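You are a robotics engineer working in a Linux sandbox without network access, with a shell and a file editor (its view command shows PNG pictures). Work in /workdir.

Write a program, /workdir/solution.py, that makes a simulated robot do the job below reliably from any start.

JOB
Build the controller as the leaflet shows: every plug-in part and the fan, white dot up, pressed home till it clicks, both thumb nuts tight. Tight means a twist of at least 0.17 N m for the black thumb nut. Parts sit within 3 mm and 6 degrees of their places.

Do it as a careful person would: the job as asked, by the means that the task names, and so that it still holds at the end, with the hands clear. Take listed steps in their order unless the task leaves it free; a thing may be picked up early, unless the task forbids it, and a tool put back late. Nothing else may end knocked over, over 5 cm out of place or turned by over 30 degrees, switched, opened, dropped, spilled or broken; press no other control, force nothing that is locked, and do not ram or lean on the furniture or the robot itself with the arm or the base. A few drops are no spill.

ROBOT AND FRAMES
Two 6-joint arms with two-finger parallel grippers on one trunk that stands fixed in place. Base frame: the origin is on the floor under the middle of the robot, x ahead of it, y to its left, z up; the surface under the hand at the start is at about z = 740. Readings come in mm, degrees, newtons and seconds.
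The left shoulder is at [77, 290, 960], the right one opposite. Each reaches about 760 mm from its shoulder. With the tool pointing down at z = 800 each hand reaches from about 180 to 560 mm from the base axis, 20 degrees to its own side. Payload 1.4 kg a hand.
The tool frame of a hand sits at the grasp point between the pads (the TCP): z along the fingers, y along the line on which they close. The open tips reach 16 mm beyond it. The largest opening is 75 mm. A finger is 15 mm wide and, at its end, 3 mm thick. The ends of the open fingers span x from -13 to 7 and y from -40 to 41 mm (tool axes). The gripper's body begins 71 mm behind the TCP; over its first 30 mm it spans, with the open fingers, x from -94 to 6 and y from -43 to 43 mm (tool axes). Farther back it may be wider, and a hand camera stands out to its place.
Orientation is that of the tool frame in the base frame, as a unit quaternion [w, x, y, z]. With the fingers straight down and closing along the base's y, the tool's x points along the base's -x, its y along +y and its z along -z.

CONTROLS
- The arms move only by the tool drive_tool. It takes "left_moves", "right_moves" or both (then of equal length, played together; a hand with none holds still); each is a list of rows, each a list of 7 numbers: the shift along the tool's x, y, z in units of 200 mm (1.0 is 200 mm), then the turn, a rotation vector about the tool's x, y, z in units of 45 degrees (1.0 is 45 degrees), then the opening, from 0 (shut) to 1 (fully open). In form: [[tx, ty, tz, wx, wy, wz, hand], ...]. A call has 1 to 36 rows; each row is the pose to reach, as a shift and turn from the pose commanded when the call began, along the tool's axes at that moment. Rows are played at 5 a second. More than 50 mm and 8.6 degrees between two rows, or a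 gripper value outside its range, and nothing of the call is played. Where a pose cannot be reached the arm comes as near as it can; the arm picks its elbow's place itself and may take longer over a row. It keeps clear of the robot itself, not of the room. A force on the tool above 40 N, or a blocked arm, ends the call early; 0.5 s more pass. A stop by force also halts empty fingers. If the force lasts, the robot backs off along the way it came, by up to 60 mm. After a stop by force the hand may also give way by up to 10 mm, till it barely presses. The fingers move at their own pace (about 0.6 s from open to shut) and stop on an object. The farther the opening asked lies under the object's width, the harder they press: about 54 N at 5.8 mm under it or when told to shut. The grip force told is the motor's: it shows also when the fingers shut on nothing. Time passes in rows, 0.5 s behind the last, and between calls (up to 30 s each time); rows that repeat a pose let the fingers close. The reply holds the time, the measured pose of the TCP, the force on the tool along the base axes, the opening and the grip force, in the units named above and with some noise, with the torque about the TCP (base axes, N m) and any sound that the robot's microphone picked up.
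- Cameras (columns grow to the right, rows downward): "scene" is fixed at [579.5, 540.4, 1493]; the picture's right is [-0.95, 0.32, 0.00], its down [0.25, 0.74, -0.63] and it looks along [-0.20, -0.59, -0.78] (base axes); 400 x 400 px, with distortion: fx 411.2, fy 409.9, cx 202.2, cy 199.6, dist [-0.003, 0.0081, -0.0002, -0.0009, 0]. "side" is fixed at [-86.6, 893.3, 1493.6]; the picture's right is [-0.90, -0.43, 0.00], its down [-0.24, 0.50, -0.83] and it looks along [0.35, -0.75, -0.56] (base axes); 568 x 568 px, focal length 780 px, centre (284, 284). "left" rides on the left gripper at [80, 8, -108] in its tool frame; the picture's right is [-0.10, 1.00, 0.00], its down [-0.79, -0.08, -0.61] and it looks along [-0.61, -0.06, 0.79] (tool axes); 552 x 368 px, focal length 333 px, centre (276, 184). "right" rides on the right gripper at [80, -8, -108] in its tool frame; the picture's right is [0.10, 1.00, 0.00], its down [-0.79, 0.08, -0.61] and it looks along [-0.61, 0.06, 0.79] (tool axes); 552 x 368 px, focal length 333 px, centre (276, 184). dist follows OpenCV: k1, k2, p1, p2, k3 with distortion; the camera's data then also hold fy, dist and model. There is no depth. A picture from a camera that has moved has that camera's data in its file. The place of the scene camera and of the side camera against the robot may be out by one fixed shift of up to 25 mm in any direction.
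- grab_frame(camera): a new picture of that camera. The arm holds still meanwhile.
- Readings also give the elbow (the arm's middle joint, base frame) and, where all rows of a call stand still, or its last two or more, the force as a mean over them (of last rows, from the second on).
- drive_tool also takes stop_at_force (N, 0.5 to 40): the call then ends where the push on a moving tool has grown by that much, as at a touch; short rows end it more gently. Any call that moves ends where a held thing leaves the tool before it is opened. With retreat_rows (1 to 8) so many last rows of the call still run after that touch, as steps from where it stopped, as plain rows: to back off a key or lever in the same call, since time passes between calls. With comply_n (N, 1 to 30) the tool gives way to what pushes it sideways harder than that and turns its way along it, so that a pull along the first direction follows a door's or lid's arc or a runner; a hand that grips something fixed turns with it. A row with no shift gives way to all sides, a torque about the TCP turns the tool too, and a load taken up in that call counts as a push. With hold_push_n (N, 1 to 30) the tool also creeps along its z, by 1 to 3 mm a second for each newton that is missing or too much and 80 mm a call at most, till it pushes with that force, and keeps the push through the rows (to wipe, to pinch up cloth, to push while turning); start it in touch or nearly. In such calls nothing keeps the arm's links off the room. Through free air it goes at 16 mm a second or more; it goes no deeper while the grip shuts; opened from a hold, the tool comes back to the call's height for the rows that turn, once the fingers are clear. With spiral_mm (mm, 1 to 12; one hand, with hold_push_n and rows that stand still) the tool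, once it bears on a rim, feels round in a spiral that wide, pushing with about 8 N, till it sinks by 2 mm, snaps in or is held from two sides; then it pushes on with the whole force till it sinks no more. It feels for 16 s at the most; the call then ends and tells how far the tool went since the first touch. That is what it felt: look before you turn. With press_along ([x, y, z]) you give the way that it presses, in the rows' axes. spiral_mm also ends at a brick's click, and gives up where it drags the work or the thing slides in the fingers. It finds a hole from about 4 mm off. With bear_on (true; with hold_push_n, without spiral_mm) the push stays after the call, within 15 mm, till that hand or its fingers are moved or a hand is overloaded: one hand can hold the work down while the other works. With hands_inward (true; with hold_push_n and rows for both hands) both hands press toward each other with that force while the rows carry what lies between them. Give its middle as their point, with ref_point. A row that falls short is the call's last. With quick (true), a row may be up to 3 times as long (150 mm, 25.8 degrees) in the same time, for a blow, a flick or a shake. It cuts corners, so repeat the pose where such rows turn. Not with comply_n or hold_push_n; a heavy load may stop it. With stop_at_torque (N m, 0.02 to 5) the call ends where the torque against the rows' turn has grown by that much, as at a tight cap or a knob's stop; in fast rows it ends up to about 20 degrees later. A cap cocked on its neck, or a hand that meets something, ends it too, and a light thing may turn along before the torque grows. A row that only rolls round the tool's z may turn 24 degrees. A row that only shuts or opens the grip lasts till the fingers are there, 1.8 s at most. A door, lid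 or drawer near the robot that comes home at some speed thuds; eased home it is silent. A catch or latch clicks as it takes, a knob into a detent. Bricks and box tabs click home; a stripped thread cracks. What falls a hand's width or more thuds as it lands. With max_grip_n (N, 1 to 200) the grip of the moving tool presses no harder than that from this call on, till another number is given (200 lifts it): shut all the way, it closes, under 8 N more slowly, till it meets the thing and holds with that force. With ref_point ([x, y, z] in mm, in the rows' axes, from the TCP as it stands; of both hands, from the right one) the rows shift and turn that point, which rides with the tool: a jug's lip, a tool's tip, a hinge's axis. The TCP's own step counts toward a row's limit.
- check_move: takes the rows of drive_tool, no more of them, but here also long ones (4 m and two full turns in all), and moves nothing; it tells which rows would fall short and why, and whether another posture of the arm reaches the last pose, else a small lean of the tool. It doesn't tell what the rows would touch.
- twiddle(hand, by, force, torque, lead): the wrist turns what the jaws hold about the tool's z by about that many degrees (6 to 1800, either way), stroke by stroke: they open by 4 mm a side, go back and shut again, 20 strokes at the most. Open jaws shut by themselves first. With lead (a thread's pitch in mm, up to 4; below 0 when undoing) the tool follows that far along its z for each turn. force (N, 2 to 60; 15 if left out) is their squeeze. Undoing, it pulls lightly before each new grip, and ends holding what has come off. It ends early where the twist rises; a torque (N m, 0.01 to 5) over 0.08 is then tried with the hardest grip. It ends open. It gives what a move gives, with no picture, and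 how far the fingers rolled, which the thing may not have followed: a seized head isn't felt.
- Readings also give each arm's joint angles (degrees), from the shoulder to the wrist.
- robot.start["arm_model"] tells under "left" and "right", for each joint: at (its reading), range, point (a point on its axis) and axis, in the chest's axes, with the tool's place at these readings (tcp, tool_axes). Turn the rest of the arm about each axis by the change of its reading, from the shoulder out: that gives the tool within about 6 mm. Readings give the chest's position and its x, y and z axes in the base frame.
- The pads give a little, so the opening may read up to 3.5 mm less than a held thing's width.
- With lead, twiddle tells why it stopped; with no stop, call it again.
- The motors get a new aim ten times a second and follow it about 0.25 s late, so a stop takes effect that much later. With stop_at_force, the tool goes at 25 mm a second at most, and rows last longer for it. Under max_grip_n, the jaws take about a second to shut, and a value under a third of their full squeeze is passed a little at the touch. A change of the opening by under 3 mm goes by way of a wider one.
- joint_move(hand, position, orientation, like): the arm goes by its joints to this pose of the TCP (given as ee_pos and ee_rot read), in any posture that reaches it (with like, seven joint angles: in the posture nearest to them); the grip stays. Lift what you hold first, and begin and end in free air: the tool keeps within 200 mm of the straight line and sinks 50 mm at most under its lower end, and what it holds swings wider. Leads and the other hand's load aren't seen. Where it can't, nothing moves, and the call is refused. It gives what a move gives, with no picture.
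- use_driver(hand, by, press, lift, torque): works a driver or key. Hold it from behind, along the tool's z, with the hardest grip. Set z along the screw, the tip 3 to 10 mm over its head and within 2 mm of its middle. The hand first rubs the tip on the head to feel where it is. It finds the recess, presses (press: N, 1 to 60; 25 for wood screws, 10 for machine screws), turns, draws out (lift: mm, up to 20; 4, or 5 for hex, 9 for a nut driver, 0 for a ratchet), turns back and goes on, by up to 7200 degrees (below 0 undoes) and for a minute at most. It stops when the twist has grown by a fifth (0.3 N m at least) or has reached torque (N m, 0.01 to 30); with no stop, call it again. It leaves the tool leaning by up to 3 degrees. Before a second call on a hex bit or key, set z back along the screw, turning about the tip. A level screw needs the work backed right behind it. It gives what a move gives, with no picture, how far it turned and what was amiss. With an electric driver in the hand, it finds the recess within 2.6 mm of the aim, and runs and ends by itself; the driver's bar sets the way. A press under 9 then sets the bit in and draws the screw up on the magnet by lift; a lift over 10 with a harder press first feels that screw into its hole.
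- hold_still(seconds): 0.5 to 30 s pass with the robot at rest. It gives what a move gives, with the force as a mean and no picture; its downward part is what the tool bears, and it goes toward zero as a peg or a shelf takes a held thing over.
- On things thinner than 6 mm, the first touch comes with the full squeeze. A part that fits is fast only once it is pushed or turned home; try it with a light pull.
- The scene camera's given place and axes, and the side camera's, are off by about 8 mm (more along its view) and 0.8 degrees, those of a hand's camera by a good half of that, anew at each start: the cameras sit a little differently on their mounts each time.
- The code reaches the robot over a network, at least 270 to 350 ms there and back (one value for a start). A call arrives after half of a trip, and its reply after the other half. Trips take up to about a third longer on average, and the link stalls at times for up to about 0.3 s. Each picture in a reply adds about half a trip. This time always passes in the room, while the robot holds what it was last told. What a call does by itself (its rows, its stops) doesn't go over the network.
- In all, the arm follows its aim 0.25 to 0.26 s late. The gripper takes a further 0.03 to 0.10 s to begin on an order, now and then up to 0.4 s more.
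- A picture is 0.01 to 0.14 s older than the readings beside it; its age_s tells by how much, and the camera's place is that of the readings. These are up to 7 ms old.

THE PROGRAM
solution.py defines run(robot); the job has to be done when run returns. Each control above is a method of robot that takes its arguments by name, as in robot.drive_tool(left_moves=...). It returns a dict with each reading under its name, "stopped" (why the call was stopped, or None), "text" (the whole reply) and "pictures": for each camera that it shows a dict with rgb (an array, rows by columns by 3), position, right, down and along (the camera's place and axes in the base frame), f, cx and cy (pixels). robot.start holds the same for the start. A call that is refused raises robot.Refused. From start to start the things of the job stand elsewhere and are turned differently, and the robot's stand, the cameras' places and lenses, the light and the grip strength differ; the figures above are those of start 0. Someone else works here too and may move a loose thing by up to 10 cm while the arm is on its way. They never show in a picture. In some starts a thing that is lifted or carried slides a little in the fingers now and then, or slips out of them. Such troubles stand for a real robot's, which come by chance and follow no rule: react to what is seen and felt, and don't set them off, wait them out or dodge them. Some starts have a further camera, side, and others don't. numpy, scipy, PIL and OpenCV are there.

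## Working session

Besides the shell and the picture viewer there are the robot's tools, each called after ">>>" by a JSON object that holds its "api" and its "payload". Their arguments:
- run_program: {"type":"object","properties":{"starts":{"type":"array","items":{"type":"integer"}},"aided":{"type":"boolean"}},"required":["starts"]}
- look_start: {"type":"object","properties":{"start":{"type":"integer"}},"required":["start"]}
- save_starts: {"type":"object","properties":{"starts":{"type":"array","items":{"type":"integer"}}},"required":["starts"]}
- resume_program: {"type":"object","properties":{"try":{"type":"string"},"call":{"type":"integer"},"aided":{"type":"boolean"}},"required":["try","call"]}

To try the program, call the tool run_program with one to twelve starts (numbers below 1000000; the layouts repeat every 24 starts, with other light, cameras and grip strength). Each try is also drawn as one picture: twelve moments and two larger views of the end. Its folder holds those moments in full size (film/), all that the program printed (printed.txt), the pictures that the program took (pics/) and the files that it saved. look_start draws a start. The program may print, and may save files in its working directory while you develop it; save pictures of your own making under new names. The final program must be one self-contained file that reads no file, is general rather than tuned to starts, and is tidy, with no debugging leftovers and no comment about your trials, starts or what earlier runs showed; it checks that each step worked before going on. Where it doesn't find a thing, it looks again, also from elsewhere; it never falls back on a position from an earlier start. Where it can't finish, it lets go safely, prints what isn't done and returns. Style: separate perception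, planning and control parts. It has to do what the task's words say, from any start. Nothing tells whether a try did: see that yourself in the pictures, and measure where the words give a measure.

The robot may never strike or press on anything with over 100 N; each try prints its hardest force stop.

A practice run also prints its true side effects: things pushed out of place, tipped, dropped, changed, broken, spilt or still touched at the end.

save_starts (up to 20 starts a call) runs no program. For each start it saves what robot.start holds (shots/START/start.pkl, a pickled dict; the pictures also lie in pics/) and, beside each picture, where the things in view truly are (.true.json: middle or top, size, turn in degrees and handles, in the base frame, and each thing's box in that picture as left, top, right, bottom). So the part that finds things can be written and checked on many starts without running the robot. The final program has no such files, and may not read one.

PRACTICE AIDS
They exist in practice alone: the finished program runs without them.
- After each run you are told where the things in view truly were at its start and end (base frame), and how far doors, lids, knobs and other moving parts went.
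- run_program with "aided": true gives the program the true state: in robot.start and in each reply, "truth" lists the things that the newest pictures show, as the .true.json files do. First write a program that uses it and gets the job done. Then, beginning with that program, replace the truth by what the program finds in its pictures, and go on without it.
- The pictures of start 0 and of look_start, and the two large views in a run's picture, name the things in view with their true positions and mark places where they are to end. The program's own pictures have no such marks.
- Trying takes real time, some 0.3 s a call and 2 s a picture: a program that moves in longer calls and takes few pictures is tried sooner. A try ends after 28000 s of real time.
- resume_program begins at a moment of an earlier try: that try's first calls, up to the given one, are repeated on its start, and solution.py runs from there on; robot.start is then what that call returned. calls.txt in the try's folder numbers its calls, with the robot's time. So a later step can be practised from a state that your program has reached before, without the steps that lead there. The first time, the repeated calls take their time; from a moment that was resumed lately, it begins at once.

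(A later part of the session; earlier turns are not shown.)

```bash
cd /workdir/dev; cat src/55_finder.py src/70_control.py
```

```text
# ======================================================================================================================
# Perception: finding the things
# ======================================================================================================================

class Sighting:
    """A pose at which pictures may show a thing. From a `merit` of 1 on they show it clearly."""

    def __init__(self, kind, T, merit):
        self.pose, self.middle, self.merit, self.clear = T, apply(T, kind.shape.middle), merit, merit >= 1


class Finder:
    """Finds things in pictures and enters them into the world."""

    STANDING = {'holders': MAT_THICKNESS, 'board': MAT_THICKNESS + REST_HEIGHT, 'base': MAT_THICKNESS, 'bridge': MAT_THICKNESS + REST_HEIGHT}
    FARTHEST = 790

    def __init__(self, world):
        self.world = world

    def single_views(self, pictures, kind, bottom, doubt):
        """Where single pictures show a large thing, the clearest first: (length of outline on edges, picture, pose seen from the camera)."""
        swept = [(score, picture, T) for picture in pictures
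                 for score, T in sweep(TopView([picture], 5), kind.shape, bottom, yaws=(0, 360 / len(kind.symmetries)))]
        found = []
        for _, picture, T in sorted(swept, key=lambda entry: -entry[0])[:7]:
            guesses = [inv(picture.camera) @ T @ pose(rz(turn)) for turn in range(0, 360 // len(kind.symmetries), 180)]
            fit = max((Fit(picture, kind.shape, X, doubt) for X in guesses), key=lambda fit: fit.support)
            if fit.good(0.55):
                found.append(((fit.support - 0.45) * fit.seen * fit.pose[2, 3] / picture.f, picture, fit.pose))
        return sorted(found, key=lambda entry: -entry[0])

    def set_up(self, pictures):
        """Finds the large things, and with them the errors of the arms."""
        world = self.world
        sightings = {name: self.single_views(pictures, KINDS[name], TABLE_TOP + height, spread(6, 6, 20, 4, 4, 4))
                     for name, height in self.STANDING.items()}
        for name, height in self.STANDING.items():
            thing, kind = world.one(name), KINDS[name]
            for _, picture, X in sightings[name]:
                world.note_move(picture.hand, picture.joints)
                T = world.camera(picture) @ X
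                if thing is None:
                    thing = Thing(kind, T)
                    world.put(thing, resting(kind.shape, rz(yaw_of(T)), *thing.middle[:2], TABLE_TOP + height),
                              spread(40, 40, 0.2 if name == 'holders' else 6, 0.15, 0.15, 8))
                turn = min(kind.symmetries, key=lambda turn: abs(wrap(yaw_of(T @ turn) - yaw_of(thing.pose))))
                world.measure(picture, thing, guess=X @ turn)
        if any(world.lacks(KINDS[name]) for name in self.STANDING):
            return False
        world.rests = [(thing.shape, thing.pose) for thing in world.of_kind('board') + world.of_kind('bridge')]
        for thing in world.things:
            bottom = thing.pose[2, 3] + thing.shape.low[2] - TABLE_TOP
            world.pin(thing, 2, min(np.array([0, MAT_THICKNESS, MAT_THICKNESS + REST_HEIGHT]) - bottom, key=abs), 0.25)
        for picture in pictures:
            world.observe(picture)
        return True

    def relocate(self, pictures, thing):
        """Finds a large thing anew. What is built together with it has moved along."""
        world, kind = self.world, thing.kind
        together = world.assembly() if thing in world.assembly() else []
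        bottom = thing.pose[2, 3] + kind.shape.low[2] if together else TABLE_TOP + MAT_THICKNESS + 4
        for _, picture, X in self.single_views(pictures, kind, bottom, spread(6, 6, 20, 6, 6, 4))[:1]:
            T = picture.camera @ X
            T = min(T @ kind.symmetries, key=lambda turned: abs(wrap(yaw_of(turned) - yaw_of(thing.pose))))
            move = flat(*T[:2, 3], thing.pose[2, 3], yaw_of(T)) @ inv(flat(*thing.pose[:3, 3], yaw_of(thing.pose)))
            for member in together:
                world.put(member, move @ member.pose, spread(3, 3, 0.3, 0.15, 0.15, 1.5))
            if not together:
                world.put(thing, T, spread(3, 3, 4, 2, 2, 1.5))
            return True
        return False

    def find_fixtures(self, pictures):
        """Enters the leaflet, the green cloth and the blue binder as obstacles."""
        view = TopView(pictures, 3)
        view.allowed = view.xy[..., 0] > self.world.one('holders').middle[0] + 100
        self.world.fixtures += [(STAND, T) for _, T in sweep(view, CARD, TABLE_TOP, yaws=(-30, 30))]
        for stuff, height, taper in ((GREEN, 40, 0.6), (BLUE, 330, 1.0)):
            patches = (view.mean([self.unexplained(picture, stuff) for picture in pictures], TABLE_TOP) > 0.4) & self.open_cells(view)
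            patches = cv2.morphologyEx(patches.astype(np.uint8), cv2.MORPH_OPEN, np.ones((7, 7)))
            patches = cv2.dilate(patches, np.ones((7, 7))) if stuff == BLUE else patches
            for contour in cv2.findContours(patches, cv2.RETR_EXTERNAL, cv2.CHAIN_APPROX_SIMPLE)[0]:
                if cv2.contourArea(contour) * view.cell ** 2 > 2600:
                    columns, rows = cv2.approxPolyDP(cv2.convexHull(contour), 1, True)[:, 0].T
                    foot = view.xy[rows, columns]
                    top = foot.mean(0) + taper * (foot - foot.mean(0))
                    solid = Solid([(*p, TABLE_TOP) for p in foot], [(*p, TABLE_TOP + height) for p in top], stuff)
                    self.world.fixtures.append((Shape([solid]), np.eye(4)))

    def open_cells(self, view):
        """The cells that no tall fixture stands on."""
        points = np.dstack([view.xy, np.full(view.xy.shape[:2], TABLE_TOP + 1)])
        return np.all([shape.distance(apply(inv(T), points)) > 0 for shape, T in self.world.fixtures if shape.high[2] - shape.low[2] > 45], 0)

    def unexplained(self, picture, stuff):
        """The picture's likeness to a stuff, but nowhere above 0 where a known thing accounts for it."""
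        alike = (BLACK, HOLE, GREY, METAL, MIRROR) if stuff == BLACK else (stuff,)
        solids = [(apply(thing.pose, solid.corners), solid.stuff) for thing in self.world.things if not thing.hand for solid in thing.shape.solids]
        known = np.zeros(picture.free.shape, np.uint8)
        for corners, own in sorted(solids, key=lambda solid: solid[0][:, 2].max()):
            picture.fill(known, apply(inv(picture.camera), corners), int(own in alike))
        return np.minimum(likeness(picture, stuff), 1 - cv2.dilate(known, np.ones((7, 7))))

    def polish(self, pictures, kind, T, level):
        """Fits a pose to the edges in several pictures. Returns it with the mean share of its outline that lies on edges."""
        upright = level and abs(T[2, 2]) > 0.99
        doubt = spread(2.5, 2.5, 2, *[1 if upright else 8] * 2, 0.01 if kind.round and upright else 8, frame=T)
        centred = adjoint(shift(*kind.shape.middle))
        doubt, sway, supports = centred @ doubt @ centred.T, spread(0.8, 0.8, 0.8, 0.3, 0.3, 0.3), []
        for picture in pictures + pictures[:1]:
            others = self.world.around(picture, picture.camera, Thing(kind, T), T)
            fit = Fit(picture, kind.shape, inv(picture.camera) @ T, doubt + sway, others)
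            supports.append((fit.support - 0.01 * fit.surprise, fit.seen + 1))
            if fit.good(0.35):
                gain = doubt @ np.linalg.inv(doubt + sway)
                T = T @ untwist(gain @ fit.twist)
                doubt = doubt - gain @ (doubt + sway - np.linalg.inv(np.linalg.inv(doubt + sway) + fit.information)) @ gain.T
        supports, weights = zip(*supports[1:])
        return T, np.average(supports, weights=weights)

    @staticmethod
    def dot_first(pictures, kind, T):
        """The pose of a dark thing with a pale dot on its top, turned over if the pictures show that dot on the other side."""
        turned, ring, votes = T @ about(rx(180), kind.shape.middle), np.array([rz(angle)[0] for angle in range(0, 360, 20)]), 0.0
        for picture, (P, sign) in itertools.product(pictures, ((T, 1), (turned, -1))):
            X = inv(picture.camera) @ P @ shift(z=kind.shape.high[2])
            inner, outer = (np.percentile(np.log(sample(picture.smooth, picture.project(apply(X, radius * ring))).mean(1) + 10), share)
                            for radius, share in ((4, 70), (14, 40)))
            votes += sign * max(-unit(X[:3, 3]) @ X[:3, 2] - 0.2, 0) * np.clip(inner - outer - 0.9, -0.9, 0.9)
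        return T if votes >= 0 else turned

    @staticmethod
    def closest(pictures, kind, point):
        """The three pictures that show a thing at the point best."""
        rated = []
        for picture in pictures:
            ring = apply(inv(picture.camera), point + 0.6 * kind.shape.radius * np.vstack([np.eye(3), -np.eye(3)]))
            shown = np.mean(picture.shows(picture.project(ring)))
            if ring[0, 2] > 60 and shown > 0.4:
                rated.append((ring[0, 2] / shown ** 2, picture))
        return [picture for _, picture in sorted(rated, key=lambda entry: entry[0])[:3]]

    def identify(self, pictures, kind, point, leaning):
        """The best sighting of a small thing near the point."""
        pictures, best = self.closest(pictures, kind, point), (-1, resting(kind.shape, np.eye(3), *point[:2], TABLE_TOP), 0)
        if pictures and kind.colour == IVORY:
            return max([Sighting(kind, *best[1:]), *self.tubes(TopView(pictures, 1.2, point[:2], (70, 70)), kind, 1, point)], key=lambda s: s.merit)
        stuffs = set(kind.shape.stuff) & {kind.colour, BLACK, WHITE}
        evidence = [{stuff: self.unexplained(picture, stuff) for stuff in stuffs} for picture in pictures]
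        grounds = self.world.ground(point[:2] + 0.7 * kind.shape.radius * np.array([[0, 0], [1, 0], [-1, 0], [0, 1], [0, -1]]))
        guesses = best_attitudes(pictures, evidence, kind, point, (grounds[0], grounds.min()), leaning) if pictures else ()
        for rank, (score, T, level) in enumerate(guesses):
            if best[2] > 1.3 and rank > 4:
                break
            T, support = self.polish(pictures, kind, self.dot_first(pictures, kind, T) if WHITE in stuffs else T, level)
            if not level and 0.3 < support < 0.65:
                T, support = self.polish(pictures, kind, T, level)
            worth = 0.7 * min(score, 0.9) + support + 0.03 * level * (1 + (T[2, 2] > 0.9))
            if worth > best[0]:
                best = worth, T, min(support / 0.48, 0.6 + 5 * score)
        return Sighting(kind, *best[1:])

    def tubes(self, view, kind, count, point=None):
        """Sightings of a pale tube, standing or lying, by its edges alone. A close fit earns faint edges some credit."""
        ground, found = self.world.ground(view.xy), []
        for other in self.world.of_kind(kind.name):
            view.allowed &= np.linalg.norm(view.xy - other.middle[:2], axis=2) > 12
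        if point is not None:
            view.allowed &= np.linalg.norm(view.xy - point[:2], axis=2) < 25
        for tilt, yaws, needed, credit in ((0, (0, 1), 0.27, 0.4), (90, (0, 180), 0.42, 0.2)):
            for score, T in sweep(view, kind.shape, ground, tilt, yaws, count):
                pictures = self.closest(view.pictures, kind, apply(T, kind.shape.middle))
                fitted, support = self.polish(pictures, kind, T, True) if pictures else (T, 0)
                found.append(Sighting(kind, fitted if support > 0.6 else T, max(score / needed, min(support / 0.77, score / needed + credit))))
        return found

    def spots(self, view, kind, count):
        """Places at which the pictures show the colour of a kind of thing."""
        height = self.world.ground(view.xy) + kind.shape.middle[2]
        colour = view.mean([np.maximum(self.unexplained(picture, kind.colour), 0) for picture in view.pictures], height)
        size = kind.shape.radius / view.cell
        disc = cv2.getStructuringElement(cv2.MORPH_ELLIPSE, (2 * round(0.7 * size) + 1,) * 2).astype(np.float32)
        inside, around = cv2.filter2D(colour, -1, disc / disc.sum()), cv2.GaussianBlur(colour, (0, 0), 1.3 * size)
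        score = cv2.GaussianBlur(inside, (0, 0), 0.2 * size) - 1.3 * around - 0.004
        return [np.r_[view.xy[cell], height[cell]] for cell in view.peaks(score, kind.shape.radius, count)]

    def sightings(self, pictures, kind, leaning=False):
        """Where the pictures may show small things of a kind that are not known yet, the clearest first."""
        view, count = TopView(pictures, 1.5 if kind.colour == IVORY else 2.5), kind.count - len(self.world.of_kind(kind.name)) + 2
        view.allowed = self.open_cells(view) & (view.xy[..., 0] < self.FARTHEST)
        if kind.colour == IVORY:
            found = self.tubes(view, kind, count)
        else:
            found = [self.identify(pictures, kind, point, leaning) for point in self.spots(view, kind, count)]
        found.sort(key=lambda sighting: -sighting.merit)
        return [s for k, s in enumerate(found) if all(np.linalg.norm(s.middle - other.middle) > 0.8 * kind.shape.radius for other in found[:k])]

    def could_lean(self, thing, T):
        """Whether a thing at T is close to the mat's edge or to anything else."""
        world, inside = self.world, self.world.inside_mat(apply(T, thing.shape.corners))
        others = [(shape, P) for shape, P in world.obstacles([thing]) + world.rests if shape is not MAT]
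        points = apply(T, thing.shape.points)
        return inside.min() < 12 and inside.max() > -12 or any(shape.distance(apply(inv(P), points)).min() < 6 for shape, P in others)

    def enter(self, thing, sighting, picture=None):
        """Puts a small thing into the world, and ties it to the camera if one has just seen it."""
        T, shape = sighting.pose, thing.shape
        upright = angle_between(T[:3, 2], UP) < (6.5 if self.could_lean(thing, T) else 25)
        if upright:
            T = pose(turn_onto(T[:3, 2], UP) @ T[:3, :3], T[:3, 3])
            T[:3, 3] += sighting.middle - apply(T, shape.middle)
            ground = float(self.world.ground(sighting.middle[:2]))
            T[2, 3] = ground if abs(T[2, 3] - ground) < 3.5 else T[2, 3]
        doubt = spread(2, 2, 0.5, 0.5, 0.5, 0.01 if thing.kind.round else 4) if upright else spread(2, 2, 1.5, 3, 3, 3, frame=T)
        self.world.put(thing, T, doubt)
        if picture:
            self.world.measure(picture, thing)
        return thing


# ======================================================================================================================
# Control
# ======================================================================================================================

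class Mishap(Exception):
    """Something went wrong that a new attempt may mend."""


class Defeat(Exception):
    """The job cannot go on."""


class Link:
    """Passes calls to the robot, keeps its latest readings and counts the clicks that it has heard."""

    def __init__(self, robot):
        self.robot, self.reply, self.clicks = robot, robot.start, 0

    def call(self, name, **arguments):
        try:
            self.reply = getattr(self.robot, name)(**arguments)
        except self.robot.Refused as refusal:
            raise Mishap(f'the robot refused a call: {refusal}') from refusal
        self.clicks += bool(re.search(r'heard:.*(snap|click)', self.reply['text']))
        return self.reply


class Hand:
    """Moves one hand to true poses, by way of its arm's model. `aim` is the pose that the robot was last told."""

    def __init__(self, link, world, name):
        self.link, self.world, self.name, self.arm = link, world, name, world.arms[name]
        self.opening, self.aim = FULL_OPENING, self.reading
        self.reported_mount = camera_mount(name)

    @property
    def reading(self):
        return pose(from_quaternion(self.link.reply[self.name + '_ee_rot']), self.link.reply[self.name + '_ee_pos'])

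    @property
    def joints(self):
        return joints_for(self.name, self.reading)

    @property
    def pose(self):
        return self.arm.true_pose(self.joints)

    @property
    def width(self):
        return float(self.link.reply[self.name + '_grip_width'])

    @property
    def give(self):
        """How far the arm bends upward, unseen by its readings, under the force with which it presses."""
        return max(self.link.reply[self.name + '_wrist_force'][2], 0) / ARM_STIFFNESS

    @property
    def torque(self):
        """How hard the load resists being turned clockwise, as seen from above."""
        return float(self.link.reply[self.name + '_ft_torque'][2])

    def reading_at(self, T):
        """What the robot reads when the tool is truly at T."""
        joints = self.arm.joints_for(T)
        return tool_pose(self.name, joints) if joints.any() else self.reading @ inv(self.pose) @ T

    def play(self, aims, **options):
        """Drives through poses as the robot reads them; True if nothing stopped it."""
        aims = [T for A, B in zip([self.aim, *aims], aims) for T in steps_to(A, B, 48, 8.4)]
        for first in range(0, len(aims), 36):
            some, backward = aims[first:first + 36], inv(self.aim)
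            rows = [[*(twist(backward @ T) / ([200] * 3 + [45] * 3)).tolist(), self.opening / FULL_OPENING] for T in some]
            reply = self.link.call('drive_tool', **{self.name + '_moves': rows}, **options)
            on_track = not reply['stopped'] and 'hold_push_n' not in options and 'out of reach' not in reply['text']
            self.aim = some[-1] if on_track else self.reading
            if self.world.load_of(self.name) and self.opening == 0 and self.width < 1.5:
                raise Mishap('a thing has slipped out of the fingers')
            if reply['stopped']:
                return False
        return True

    def set_opening(self, opening, **options):
        self.opening = float(np.clip(opening, 0, FULL_OPENING))
        self.play([self.aim], **options)

    def line(self, T, step=25.0):
        """Moves straight to T; the aim keeps its present lead over the soft arm."""
        lead = inv(self.reading) @ self.aim
        return self.play([self.reading_at(P) @ lead for P in steps_to(self.pose, T, step, 6)])

    def miss(self, T):
        """How far the tool is from T, in mm; a degree counts as 1.5 mm."""
        return np.linalg.norm(twist(inv(self.pose) @ T) * [1, 1, 1, 1.5, 1.5, 1.5])

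    def settle(self, T, tolerance=0.8, rounds=2):
        """Trims the aim till the soft arm has truly come to T. Returns by how much it misses."""
        for _ in range(rounds):
            miss = self.miss(T)
            gain = min(1, 12 / miss) if miss > 4 else 0.55
            if miss < tolerance or not self.play([self.aim @ untwist(gain * twist(inv(self.reading) @ self.reading_at(T)))]):
                break
        return self.miss(T)

    def move(self, T, tolerance, step=25.0):
        """Moves straight to a pose in free air. Returns by how much it misses."""
        return self.settle(T, tolerance, 3) if self.line(T, step) else self.miss(T)

    def follow(self, postures):
        return self.play([tool_pose(self.name, joints) for joints in postures])

    def relax(self):
        """In free air, a reading far from the aim means that the robot has been told another pose than was thought."""
        lag = twist(inv(self.aim) @ self.reading)
        if np.linalg.norm(lag[:3]) > 4 or np.linalg.norm(lag[3:]) > 1:
            self.aim = self.reading

    def picture(self):
        picture = Picture(self.link.robot.grab_frame(camera=self.name)['pictures'][self.name])
        picture.hand, picture.opening = self.name, self.width
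        picture.joints = joints_for(self.name, picture.camera @ inv(self.reported_mount))
        return picture

    def push(self, force, moves=(np.eye(4),) * 5, **options):
        """Creeps downward till the tool pushes with that force, while it makes small moves (given in the room's frame)."""
        here = self.pose
        backward = inv(self.reading_at(here))
        along = unit((backward @ self.reading_at(shift(z=-5) @ here))[:3, 3])
        aims = [self.aim @ backward @ self.reading_at(move @ here) for move in moves]
        if self.play(aims, hold_push_n=force, press_along=along.tolist(), **options) and 'spiral_mm' not in options:
            self.aim = aims[-1] @ shift(*along * ((inv(aims[-1]) @ self.reading)[:3, 3] @ along + force / JOINT_STIFFNESS))
        return self.link.reply
```

```bash
cd /workdir/dev; cat src/60_planning.py
```

```text
# ======================================================================================================================
# Planning
# ======================================================================================================================

HOVER = 40.0
FINGER_PLAY = 4.0
# Hands on their way keep above this, for things that may have been put down unseen.
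LOW_AIR = Shape([box(500, 0, 700, 1200, TABLE_TOP, TABLE_TOP + 30, OTHER)])


class Step:
    """A thing is to sit at `seat` in its parent's frame. It meets the posts or its socket when it is `rim` above that.

    If it seems to be more than `play` too high, it has caught on something, such as the shoulder of a post.
    A `loose` thing is only slipped over the posts, so that no click or twist tells that it is in its place."""

    def __init__(self, name, parent, seat, play=4.0):
        self.kind, self.parent, self.seat, self.play = KINDS[name], parent, shift(*seat), play
        self.on_posts, self.screwed = parent == 'base' and name != 'fan', name == 'nut'
        self.loose = self.on_posts and not self.screwed
        self.rim = POST_TOP - seat[2] - self.kind.shape.low[2] if self.on_posts else SOCKET_HEIGHT - 1

    def goal(self, world):
        return world.frame(self.parent) @ self.seat

    def is_begun(self, world, thing):
        """Whether the thing is a nut on its post, which must not be pulled at."""
        return self.screwed and np.linalg.norm((thing.middle - self.goal(world)[:3, 3])[:2]) < 9

    def is_met(self, world, thing):
        """Whether the thing is seen in its place. The more often it has been put there, the more the pictures may be off."""
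        off, corners = inv(self.goal(world)) @ thing.pose, thing.shape.corners
        rise = np.abs(apply(off, corners) - corners)[:, 2].max()
        return np.linalg.norm(off[:2, 3]) < 2.8 and rise < self.play + 0.5 * max(len(thing.failures) - 1, 0)


BOARD_LEVEL = STANDOFF + BOARD_THICKNESS
BRIDGE_LEVEL = BOARD_LEVEL + SPACER_LENGTH + BRIDGE_THICKNESS
LEAFLET = [Step('board', 'base', (0, 0, BOARD_LEVEL)),
           *[Step(name, 'board', (x, y, 1)) for name, x, y in SOCKETS],
           *[Step('spacer', 'base', (x, y, BOARD_LEVEL)) for x, y in POSTS],
           Step('bridge', 'base', (0, POSTS[0][1], BRIDGE_LEVEL), play=2.2),
           *[Step('nut', 'base', (x, y, BRIDGE_LEVEL)) for x, y in POSTS],
           Step('fan', 'base', (0, POSTS[0][1], BRIDGE_LEVEL + 1))]


def clearance(shape, poses, obstacles, enough=15.0):
    """How far a shape at each of the poses stays from the table and the obstacles, as far as that is under `enough`."""
    corners, backward = apply_each(poses, shape.corners), np.linalg.inv(poses)
    least = np.minimum(corners[..., 2].min(1) - TABLE_TOP, enough)
    for other, T in obstacles:
        near = shape.distance(apply_each(backward, apply(T, [other.middle])))[:, 0] < other.radius + enough
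        near &= least > -5
        if near.any():
            points = apply(T, other.points)
            least[near] = np.minimum(least[near], other.distance(apply(inv(T), corners[near])).min(1))
            for solid, own in zip(shape.solids, np.split(corners[near], shape.first_corner[1:], 1)):
                inside = ((points > own.min((0, 1)) - enough) & (points < own.max((0, 1)) + enough)).all(1)
                if inside.any():
                    planes = (np.array(solid.planes) * [1, 1, 1, -1] @ backward[near]).astype(np.float32)
                    gaps = planes[..., :3] @ points[inside].T.astype(np.float32) + planes[..., 3:]
                    least[near] = np.minimum(least[near], gaps.max(1).min(1))
    return least


def hand_room(opening, play, tools, obstacles):
    """The clearance of the fingers, or less if the body is close to anything: so far from the aim, places are less certain."""
    return np.minimum(clearance(finger_shape(opening, play), tools, obstacles, 6), (clearance(HAND_BODY, tools, obstacles, 13) - 4) / 1.5)


def raised(tools, height):
    """Tool poses drawn back upward, in the plane of the fingers."""
    closing = tools[..., :3, 1]
    above = tools.copy()
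    above[..., :3, 3] += unit(UP - closing * closing[..., 2:]) * height
    return above


def tools_round(target, point, pitches, rolls):
    """Tool poses of all headings and many leans that bring a point of the tool to the target."""
    turns = [rz(yaw) @ rx(roll) @ ry(pitch) @ DOWN for yaw in range(-180, 180, 20) for pitch in pitches for roll in rolls]
    return np.array([pose(R, target - R @ point) for R in turns])


class Grasps:
    """The ways to pinch a kind of thing: the tool's `poses` in the thing's frame, the `widths`, and how poor each is.

    Grasps with the same rotation form a group, for which its leader stands in rough reckonings."""

    def __init__(self, kind):
        found = []
        for axes, x, y, length, width, bottom, top in kind.holds:
            middle, size = np.array([x, y, (bottom + top) / 2]), np.array([length, width, top - bottom])
            for axis, sign in itertools.product(axes, (1, -1) if len(kind.symmetries) == 1 else (1,)):
                found += [(T, width, flaw + 0.7 * (axis == kind.weak_axis))
                          for T, width, flaw in self.round_block(kind.shape, middle, size, sign * np.eye(3)['xy'.index(axis)])]
        self.poses, self.widths, self.flaws = (np.array(column) for column in zip(*sorted(found, key=lambda grasp: grasp[2])))
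        rotations = np.round(self.poses[:, :3, :3].reshape(-1, 9) * 100).astype(int)
        _, self.leaders, self.groups = np.unique(rotations, axis=0, return_index=True, return_inverse=True)

    @staticmethod
    def round_block(shape, middle, size, closing):
        width, face_size = abs(closing @ size), size * (1 - np.abs(closing))
        cells = (np.arange(24) + 0.5) / 24 - 0.5
        face = middle + np.array([[u, u, v] for u in cells for v in cells]) * face_size
        cell_area = face_size[:2].sum() * face_size[2] / len(face)
        poses, flaws = [], []
        for pitch in range(-180, 180, 5):
            R = np.array([np.cross(closing, -UP), closing, -UP]).T @ ry(pitch)
            x, _, z = (face @ R).T
            for depth, aside in itertools.product((4.5, 7, 10, 14), (0, -3, 3)):
                behind = z.min() + depth - z
                across = x - x[behind > 0].mean() - aside
                padded = (behind > 1) & (across < 5.5) & (across > -3.5 - 0.85 * behind)
                if padded.sum() * cell_area > 7:
                    poses.append(pose(R, R @ [x[behind > 0].mean() + aside, middle @ closing, z.min() + depth - 16]))
                    lever = np.linalg.norm((face[padded].mean(0) - middle)[:2])
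                    flaws.append(3 / np.sqrt(padded.sum() * cell_area / 4) + 0.015 * lever ** 2 + 0.01 * aside ** 2)
        fingers = hand_shape(width + 0.6)

        def free(tools):
            return np.minimum(fingers.distance(apply_each(np.linalg.inv(tools), shape.points)).min(1),
                              shape.distance(apply_each(tools, fingers.corners)).min(1)) > 0.2

        flaws = flaws + 0.4 * ~free(np.array(poses) @ shift(z=3))
        return [(T, width, flaw) for T, flaw, ok in zip(poses, flaws, free(np.array(poses))) if ok]


grasps_of = functools.lru_cache(None)(Grasps)


@functools.lru_cache(64)
def above_ground(kind, up):
    """Which grasps, under each symmetry, come from above when `up` (in the thing's frame) points upward."""
    grasps, up = grasps_of(kind), np.array(up)
    ups = np.einsum('j,sgjk->sgk', up, (kind.symmetries[:, None] @ grasps.poses)[..., :3, :])
    lowest = (ups[..., :3] @ hand_shape(16).corners.T).min(-1) + ups[..., 3] - (kind.shape.corners @ up).min()
    return (ups[..., 2] < -0.4) & (np.abs(ups[..., 1]) < 0.75), lowest > 0.5


class Stop:
    """A pose at which a thing is taken up or set down, with the cost of doing so by each hand with each grasp.

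    The costs are rough until it is checked. If the thing truly lies `askew` to the pose, the fingers need more `play`."""

    def __init__(self, world, thing, T, rise=HOVER, askew=0.0):
        self.world, self.thing, self.pose, self.rise, self.checked = world, thing, T, rise, False
        self.grasps, self.askew, self.play = grasps_of(thing.kind), askew, FINGER_PLAY + round(askew / 8)
        self.upright = T[2, 2] > (0 if thing.kind.large else 0.997) and not askew
        self.usable, clear = above_ground(thing.kind, tuple(T[2, :3].round(3)))
        rough = self.posture_costs(self.tools(self.grasps.leaders))[..., self.grasps.groups.ravel()]
        self.costs = np.where(self.usable & clear, rough, np.inf)

    def tools(self, which=slice(None)):
        return (self.pose @ self.thing.kind.symmetries)[:, None] @ self.grasps.poses[which]

    def posture_costs(self, tools):
        strains = [np.maximum(strain(arm.joints_for(tools)), strain(arm.joints_for(raised(tools, self.rise)))) for arm in self.world.arms.values()]
        return (1.5 * np.array(strains) + 2 * (1 + tools[..., 2, 2])).astype(np.float32)

    def check(self):
        """Reckons each grasp, with the cost of coming close to the things around, and of being like one that has failed."""
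        tools, obstacles = self.tools(), self.world.obstacles([self.thing])
        self.costs[:], self.checked = np.inf, True
        self.costs[:, self.usable] = self.posture_costs(tools[self.usable])
        for width in np.unique(self.grasps.widths):
            which = np.isfinite(self.costs).any(0) & (self.grasps.widths == width)
            if which.any():
                room = hand_room(width, self.play, tools[which], obstacles)
                self.costs[:, which] += np.where(room > -2.5, 3 * np.exp(-room / 1.5), np.inf)
        for hand, tool in self.thing.failures:
            alike = (tools[..., :3, :3] * tool[:3, :3]).sum((-1, -2)) > 1 + 2 * np.cos(20 * RAD)
            self.costs[HANDS.index(hand)] += 1.5 * (alike & (np.linalg.norm(tools[..., :3, 3] - tool[:3, 3], axis=-1) < 30))
        return self

    def best(self):
        return self.costs.min(1) + self.askew / 6

    def turn(self, k, grasp):
        """The thing's own symmetry under which this hand has this grasp best."""
        return self.thing.kind.symmetries[self.costs[k, :, grasp].argmin()]


class Transfer:
    """One carry: the tool takes the thing at thing.pose @ approach and brings it to target @ leave @ grasp.

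    `take` and `leave` are the thing's own symmetries under which the grasp is meant. `risk` is the cost of taking it."""

    def __init__(self, start, end, k, grasp, final):
        self.thing, self.hand, self.final, self.target = start.thing, HANDS[k], final, end.pose
        self.grasp, self.width = start.grasps.poses[grasp], start.grasps.widths[grasp]
        self.opening, self.widest = self.width + 2 * start.play, self.width + (2 if final else 3.5) + start.askew / 4
        self.take, self.leave = start.turn(k, grasp), end.turn(k, grasp)
        self.approach = inv(self.thing.pose) @ start.pose @ self.take @ self.grasp
        self.risk = start.best()[k, grasp] + start.grasps.flaws[grasp]


class Way:
    """A straight line between two postures, bowed by `bends`: one row for its first half and one for its second.

    `lack` is by how much the hand or its load comes too close to something."""

    # What each bend does to the joints: lean the arm back, fold it, pitch the hand, turn the arm, swing the hand, roll it.
    BENDS = np.array([[0, -1, 0, 1, 0, 0], [0, 0, 1, -1, 0, 0], *np.eye(6)[[3, 0, 4, 5]]])
    SHARES = np.linspace(0, 1, 61)[:, None]

    def __init__(self, world, hand, start, end, opening, bends):
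        load, obstacles, share = world.load_of(hand), world.obstacles() + [(LOW_AIR, np.eye(4))], self.SHARES
        bow = np.abs(np.sin(np.pi * share)) ** 0.6 * np.c_[1 - share, share] @ bends @ self.BENDS
        self.joints = np.clip(start + share * (end - start) + bow, np.min([JOINT_LOW, start, end], 0), np.max([JOINT_HIGH, start, end], 0))
        self.bends, self.tools = bends, np.array([world.arms[hand].true_pose(joints) for joints in self.joints])
        room = clearance(hand_shape(round(opening), 3), self.tools, obstacles, 25)
        if load:
            room = np.minimum(room, clearance(load.shape, self.tools @ load.grip, obstacles, 25))
        from_start, to_end = (np.linalg.norm(self.tools[:, :3, 3] - self.tools[k, :3, 3], axis=1) for k in (0, -1))
        lacks = np.minimum(22, np.minimum(room[0] - 2 + 0.2 * from_start, room[-1] - 2 + 0.2 * to_end)) - room
        self.lack = lacks.max()
        self.cost = self.lack + np.maximum(lacks, 0).mean() + 0.02 * np.linalg.norm(bends)

    def postures(self):
        steps = [twist(inv(a) @ b) for a, b in zip(self.tools, self.tools[1:])]
        progress = np.cumsum([0] + [max(np.linalg.norm(s[:3]) / 38, np.linalg.norm(s[3:]) / 7.5, 1e-6) for s in steps])
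        marks = np.linspace(0, progress[-1], int(progress[-1]) + 2)[1:]
        return np.array([np.interp(marks, progress, column) for column in self.joints.T]).T


class Planner:
    REGRASP_COST = 3.0

    def __init__(self, world):
        self.world = world

    def transfer(self, thing, step):
        """The first carry on the cheapest way to the step's goal, which may lead over free spots; None if there is no way.

        The last carry sets out from an upright thing, so that its tilt in the fingers is known."""
        end = Stop(self.world, thing, step.goal(self.world), step.rim + 18).check()
        flaws, start = end.grasps.flaws.astype(np.float32), self.start(thing)
        finishing = end.best() + flaws + (self.screwing_costs(end) if step.screwed else 0)
        direct = start.best() + flaws + finishing + (0 if start.upright else np.inf)
        if direct.min() > self.REGRASP_COST + 2.5:
            askew = [] if thing.kind.large else list(itertools.product((0, 16, -16, 30, -30), repeat=2))[1:]
            starts = [start] + [self.start(thing, roll, yaw) for roll, yaw in askew]
            taking = np.array([start.best() for start in starts])
            cost, stop, k, grasp = self.detour(self.way_stations(thing), taking.min(0) + flaws, finishing, flaws)
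            if cost < direct.min():
                return Transfer(starts[taking[:, k, grasp].argmin()], stop, k, grasp, False)
        return Transfer(start, end, *np.unravel_index(direct.argmin(), direct.shape), True) if np.isfinite(direct.min()) else None

    def start(self, thing, roll=0, yaw=0):
        """The thing as a hand takes it to lie that comes askew by these angles; the pads will turn it into line.

        One that rests roughly on a side is taken to lie flat on it, for setting it down anew would not make it flatter."""
        frames = (thing.pose @ thing.kind.symmetries)[:, :3, :3]
        side = max([*frames[:, :, 0], *-frames[:, :, 0], *frames[:, :, 1], *-frames[:, :, 1], -frames[0, :, 2]], key=lambda normal: normal[2])
        R = rot(roll * unit(thing.middle * [1, 1, 0]) + yaw * UP) @ (turn_onto(side, UP) if angle_between(side, UP) < 20 else np.eye(3))
        return Stop(self.world, thing, about(R, thing.middle) @ thing.pose, askew=np.linalg.norm(rotvec(R))).check()

    @staticmethod
    def screwing_costs(end):
        """A nut is best held straight and by its middle, and by the hand that can turn it farthest."""
        poses, roll = end.grasps.poses, np.isfinite(end.costs).mean(1)
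        lean = np.arccos(np.clip(-poses[:, 2, 2], -1, 1)) / RAD
        centred = np.linalg.norm(poses[:, :2, 3] + 11 * poses[:, :2, 2], axis=1) < 2
        return np.where(centred & (lean < 21) & (roll > 0.2), 12 * (0.63 - roll) + np.sqrt(lean) / 2, np.inf)

    def detour(self, stops, taking, finishing, flaws):
        """The cheapest way over one to four of the stops: its cost, and the stop, hand and grasp of its first carry."""
        costs = np.array([stop.best() for stop in stops], np.float32).reshape((-1,) + taking.shape)
        as_last = np.array([0 if stop.upright else np.inf for stop in stops], np.float32)
        while stops:
            onward, rests = [finishing], []
            for penalty in (as_last, 0, 0, 0):
                rests.append((costs + (flaws + onward[-1])).min((1, 2)) + self.REGRASP_COST + penalty)
                onward.append((costs + rests[-1][:, None, None]).min(0))
            totals = [(taking + cost).min() for cost in onward[1:]]
            if not np.isfinite(min(totals)):
                break
            way, here = [], taking
            for level in range(int(np.argmin(totals)), -1, -1):
                k, grasp = np.unravel_index((here + onward[level + 1]).argmin(), here.shape)
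                index = (costs[:, k, grasp] + rests[level]).argmin()
                way.append((index, k, grasp))
                here = costs[index] + flaws
            unchecked = {index for index, _, _ in way if not stops[index].checked}
            if not unchecked:
                return (min(totals), stops[way[0][0]], *way[0][1:])
            for index in unchecked:
                costs[index] = stops[index].check().best()
        return np.inf, None, None, None

    def way_stations(self, thing):
        """Ways to set a thing down for a new grip: upright, and also on its side or its head if it lies so or worse."""
        kind = thing.kind
        yaws = np.arange(0, 360 / len(kind.symmetries), 30)
        turns = [rz(yaw) for yaw in yaws]
        if thing.pose[2, 2] < 0.7:
            sides = [rx(90)] if len(kind.symmetries) > 2 else [rx(90), rx(-90) if len(kind.symmetries) == 1 else ry(90)]
            turns += [rz(yaw) @ side for side in sides for yaw in range(0, 360, 45)]
        if thing.pose[2, 2] < -0.7:
            turns += [rz(yaw) @ rx(180) for yaw in yaws]
        return [Stop(self.world, thing, resting(thing.shape, R, *spot)) for spot in self.free_spots(thing) for R in turns]

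    def free_spots(self, thing, count=8):
        """Spots (x, y, ground) in easy reach, some way apart, with room around them."""
        world, radius = self.world, thing.shape.radius
        grid = np.array(list(itertools.product(range(330, 570, 10), range(-400, 401, 10))))
        spots = np.c_[grid, world.ground(grid)]
        room = np.where(np.abs(world.inside_mat(spots)) > 0.8 * radius + 4, radius + 40, 0)
        for shape, T in world.obstacles([thing]) + world.rests:
            for solid in shape.solids:
                corners = apply(T, solid.corners)
                if corners[:, 2].max() > TABLE_TOP + MAT_THICKNESS + 2:
                    outline = cv2.convexHull(corners[:, :2].astype(np.float32))
                    room = np.minimum(room, [-cv2.pointPolygonTest(outline, spot, True) for spot in grid.tolist()])
        far = np.sort([np.linalg.norm(grid - SHOULDER[hand][:2], axis=1) for hand in HANDS], 0)
        merit = np.where(room > radius + 8, room - 0.06 * np.maximum(far[1] - 480, 0) - 0.2 * np.maximum(far[0] - 450, 0), -np.inf)
        chosen = []
        while len(chosen) < count and np.isfinite(merit.max()):
            chosen.append(spots[merit.argmax()])
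            merit[np.linalg.norm(spots - chosen[-1], axis=1) < 80] = -np.inf
        return chosen

    def viewpoint(self, target, distance, earlier, prefer):
        """A hand and tool pose that show the target above the fingertips, from another side than the `earlier` cameras."""
        obstacles, choices = self.world.obstacles(), []
        for hand, arm in self.world.arms.items():
            ray = arm.eye[:3, :3] @ unit([0, -0.27, 1])
            tools = tools_round(target, arm.eye[:3, 3] + distance * ray, range(-50, 31, 10), (-20, 0, 20))
            sight = tools[:, :3, :3] @ ray
            cost = strain(arm.joints_for(tools)) + ((np.arccos(-sight[:, 2]) / RAD - 28) / 22) ** 2 + 0.5 * (hand != prefer)
            for camera in earlier:
                cost += 2 * np.exp(-(np.arccos(np.clip(sight @ unit(target - camera[:3, 3]), -1, 1)) / RAD / 28) ** 2)
            some = np.flatnonzero(np.isfinite(cost))
            if len(some):
                room = clearance(hand_shape(FULL_OPENING / 2, FULL_OPENING / 4), tools[some], obstacles + [(LOW_AIR, np.eye(4))], 25)
                line = target - sight[some, None] * np.arange(20, distance, 4)[:, None]
                hidden = np.min([shape.distance(apply(inv(T), line)).min(1) for shape, T in obstacles], 0) < 5
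                choices += [(cost[k] + 1.5 * h + 3 * (r < 24), hand, tools[k]) for k, r, h in zip(some, room, hidden) if r > 12]
        if not choices and distance < 350:
            return self.viewpoint(target, distance + 40, earlier, prefer)
        return min(choices, key=lambda choice: choice[0])[1:] if choices else (None, None)

    def drag(self, thing):
        """For a small thing that is hard to take: a hand, its pose with the fingertips on the thing, and a move to a better place."""
        world, obstacles, lying = self.world, self.world.obstacles([thing]), self.start(thing).pose
        corners, shares = apply(thing.pose, thing.shape.corners), np.linspace(0, 1, 5)[:, None]
        top = np.r_[corners[corners[:, 2] > corners[:, 2].max() - 2, :2].mean(0), corners[:, 2].max()]

        def is_free(move):
            path = np.array([shift(*point + 3 * UP) for point in shares[1:] * move]) @ thing.pose
            return clearance(thing.shape, path, obstacles, 2).min() > 1 and world.ground((top + 1.4 * move)[:2]) > corners[:, 2].min() - 4

        def cost_after(move):
            stop = Stop(world, thing, shift(*move) @ lying).check()
            reach = min(np.linalg.norm(top + move - shoulder) for shoulder in SHOULDER.values())
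            return min((stop.best() + stop.grasps.flaws).min(), 20) + abs(reach - 450) / 20

        moves = filter(is_free, (length * rz(heading)[0] for heading in range(0, 360, 20) for length in (18, 28, 40)))
        best, move = min(((cost_after(move), move) for move in moves), key=lambda entry: entry[0], default=(np.inf, None))
        if best > cost_after(np.zeros(3)) - 0.8:
            return None
        tools, choices = tools_round(top, [1, 0, 16], range(-70, 21, 10), range(-60, 61, 10)), []
        tools[:, 2, 3] += top[2] - apply_each(tools, finger_shape(0).corners)[..., 2].min(1)
        for hand, arm in world.arms.items():
            ends = np.array([raised(tools, HOVER), tools, shift(*move) @ tools])
            cost = strain(arm.joints_for(ends)).max(0) + 2 * (1 + tools[:, 2, 2])
            some = np.flatnonzero(np.isfinite(cost))
            if len(some):
                room = np.min([hand_room(0, 0, end[some], obstacles) for end in ends[1:]], 0)
                choices += [(cost[k] + 3 * np.exp(-r / 3), hand, tools[k]) for k, r in zip(some, room) if r > 1]
        return (*min(choices, key=lambda choice: choice[0])[1:], move) if choices else None

    def suits(self, hand, thing, T, width, room=-3.5):
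        """Whether the hand can bring the thing to T as it holds it now."""
        tools = (T @ inv(thing.grip))[None]
        clear = hand_room(round(width), FINGER_PLAY, tools, self.world.obstacles())[0] > room
        return clear and np.isfinite(strain(self.world.arms[hand].joints_for(tools))[0])

    def landing(self, hand, thing, T, tool, width):
        """The pose nearest to T at which the hand can set the thing down as it holds it now; at worst it is turned like `tool`."""
        middle, ground = apply(T, thing.shape.middle), apply(T, thing.shape.corners)[:, 2].min()
        poses = [resting(thing.shape, blend(T, tool @ thing.grip, share)[:3, :3], *middle[:2], ground) for share in np.linspace(0, 1, 5)]
        return next((P for P in poses if self.suits(hand, thing, P, width, -0.5)), poses[-1])

    def roll_range(self, hand, thing, T):
        """The widest span of turns about its axis through which the hand can take the thing at T: (lowest, highest)."""
        yaws = np.arange(-360, 360, 5.0)
        tools = np.array([T @ pose(rz(yaw)) @ inv(thing.grip) for yaw in yaws])
        usable = np.isfinite(strain(self.world.arms[hand].joints_for(tools)))
        usable &= clearance(hand_shape(25, FINGER_PLAY), tools, self.world.fixtures, 20) > 15
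        spans = [span for span in np.split(np.arange(len(yaws)), np.flatnonzero(np.diff(usable)) + 1) if usable[span[0]]]
        span = max(spans, key=len, default=[0])
        return yaws[span[0]] + 5, yaws[span[-1]] - 5

    def route(self, hand, start, end, opening):
        """Postures from start to end, close enough together for the robot, that bow round whatever is in the way."""
        way, best = functools.partial(Way, self.world, hand, start, end, opening), None
        for lean, fold in ((0, 0), (4, 0), (8, 0), (13, 0), (19, 4), (26, 10), (34, 20)):
            arch = way(np.array([[lean, fold, 0, 0, 0, 0]] * 2))
            best = arch if best is None or arch.lack < best.lack else best
            if arch.lack <= 0:
                break
        for size, half, bend in itertools.product((20, 20, 10, 10, 5), ((1, 1), (1, 0), (0, 1)), np.eye(6)):
            if best.lack > 3:
                best = min(best, *[way(best.bends + sign * size * np.outer(half, bend)) for sign in (1, -1)], key=lambda way: way.cost)
        return best.postures()
```

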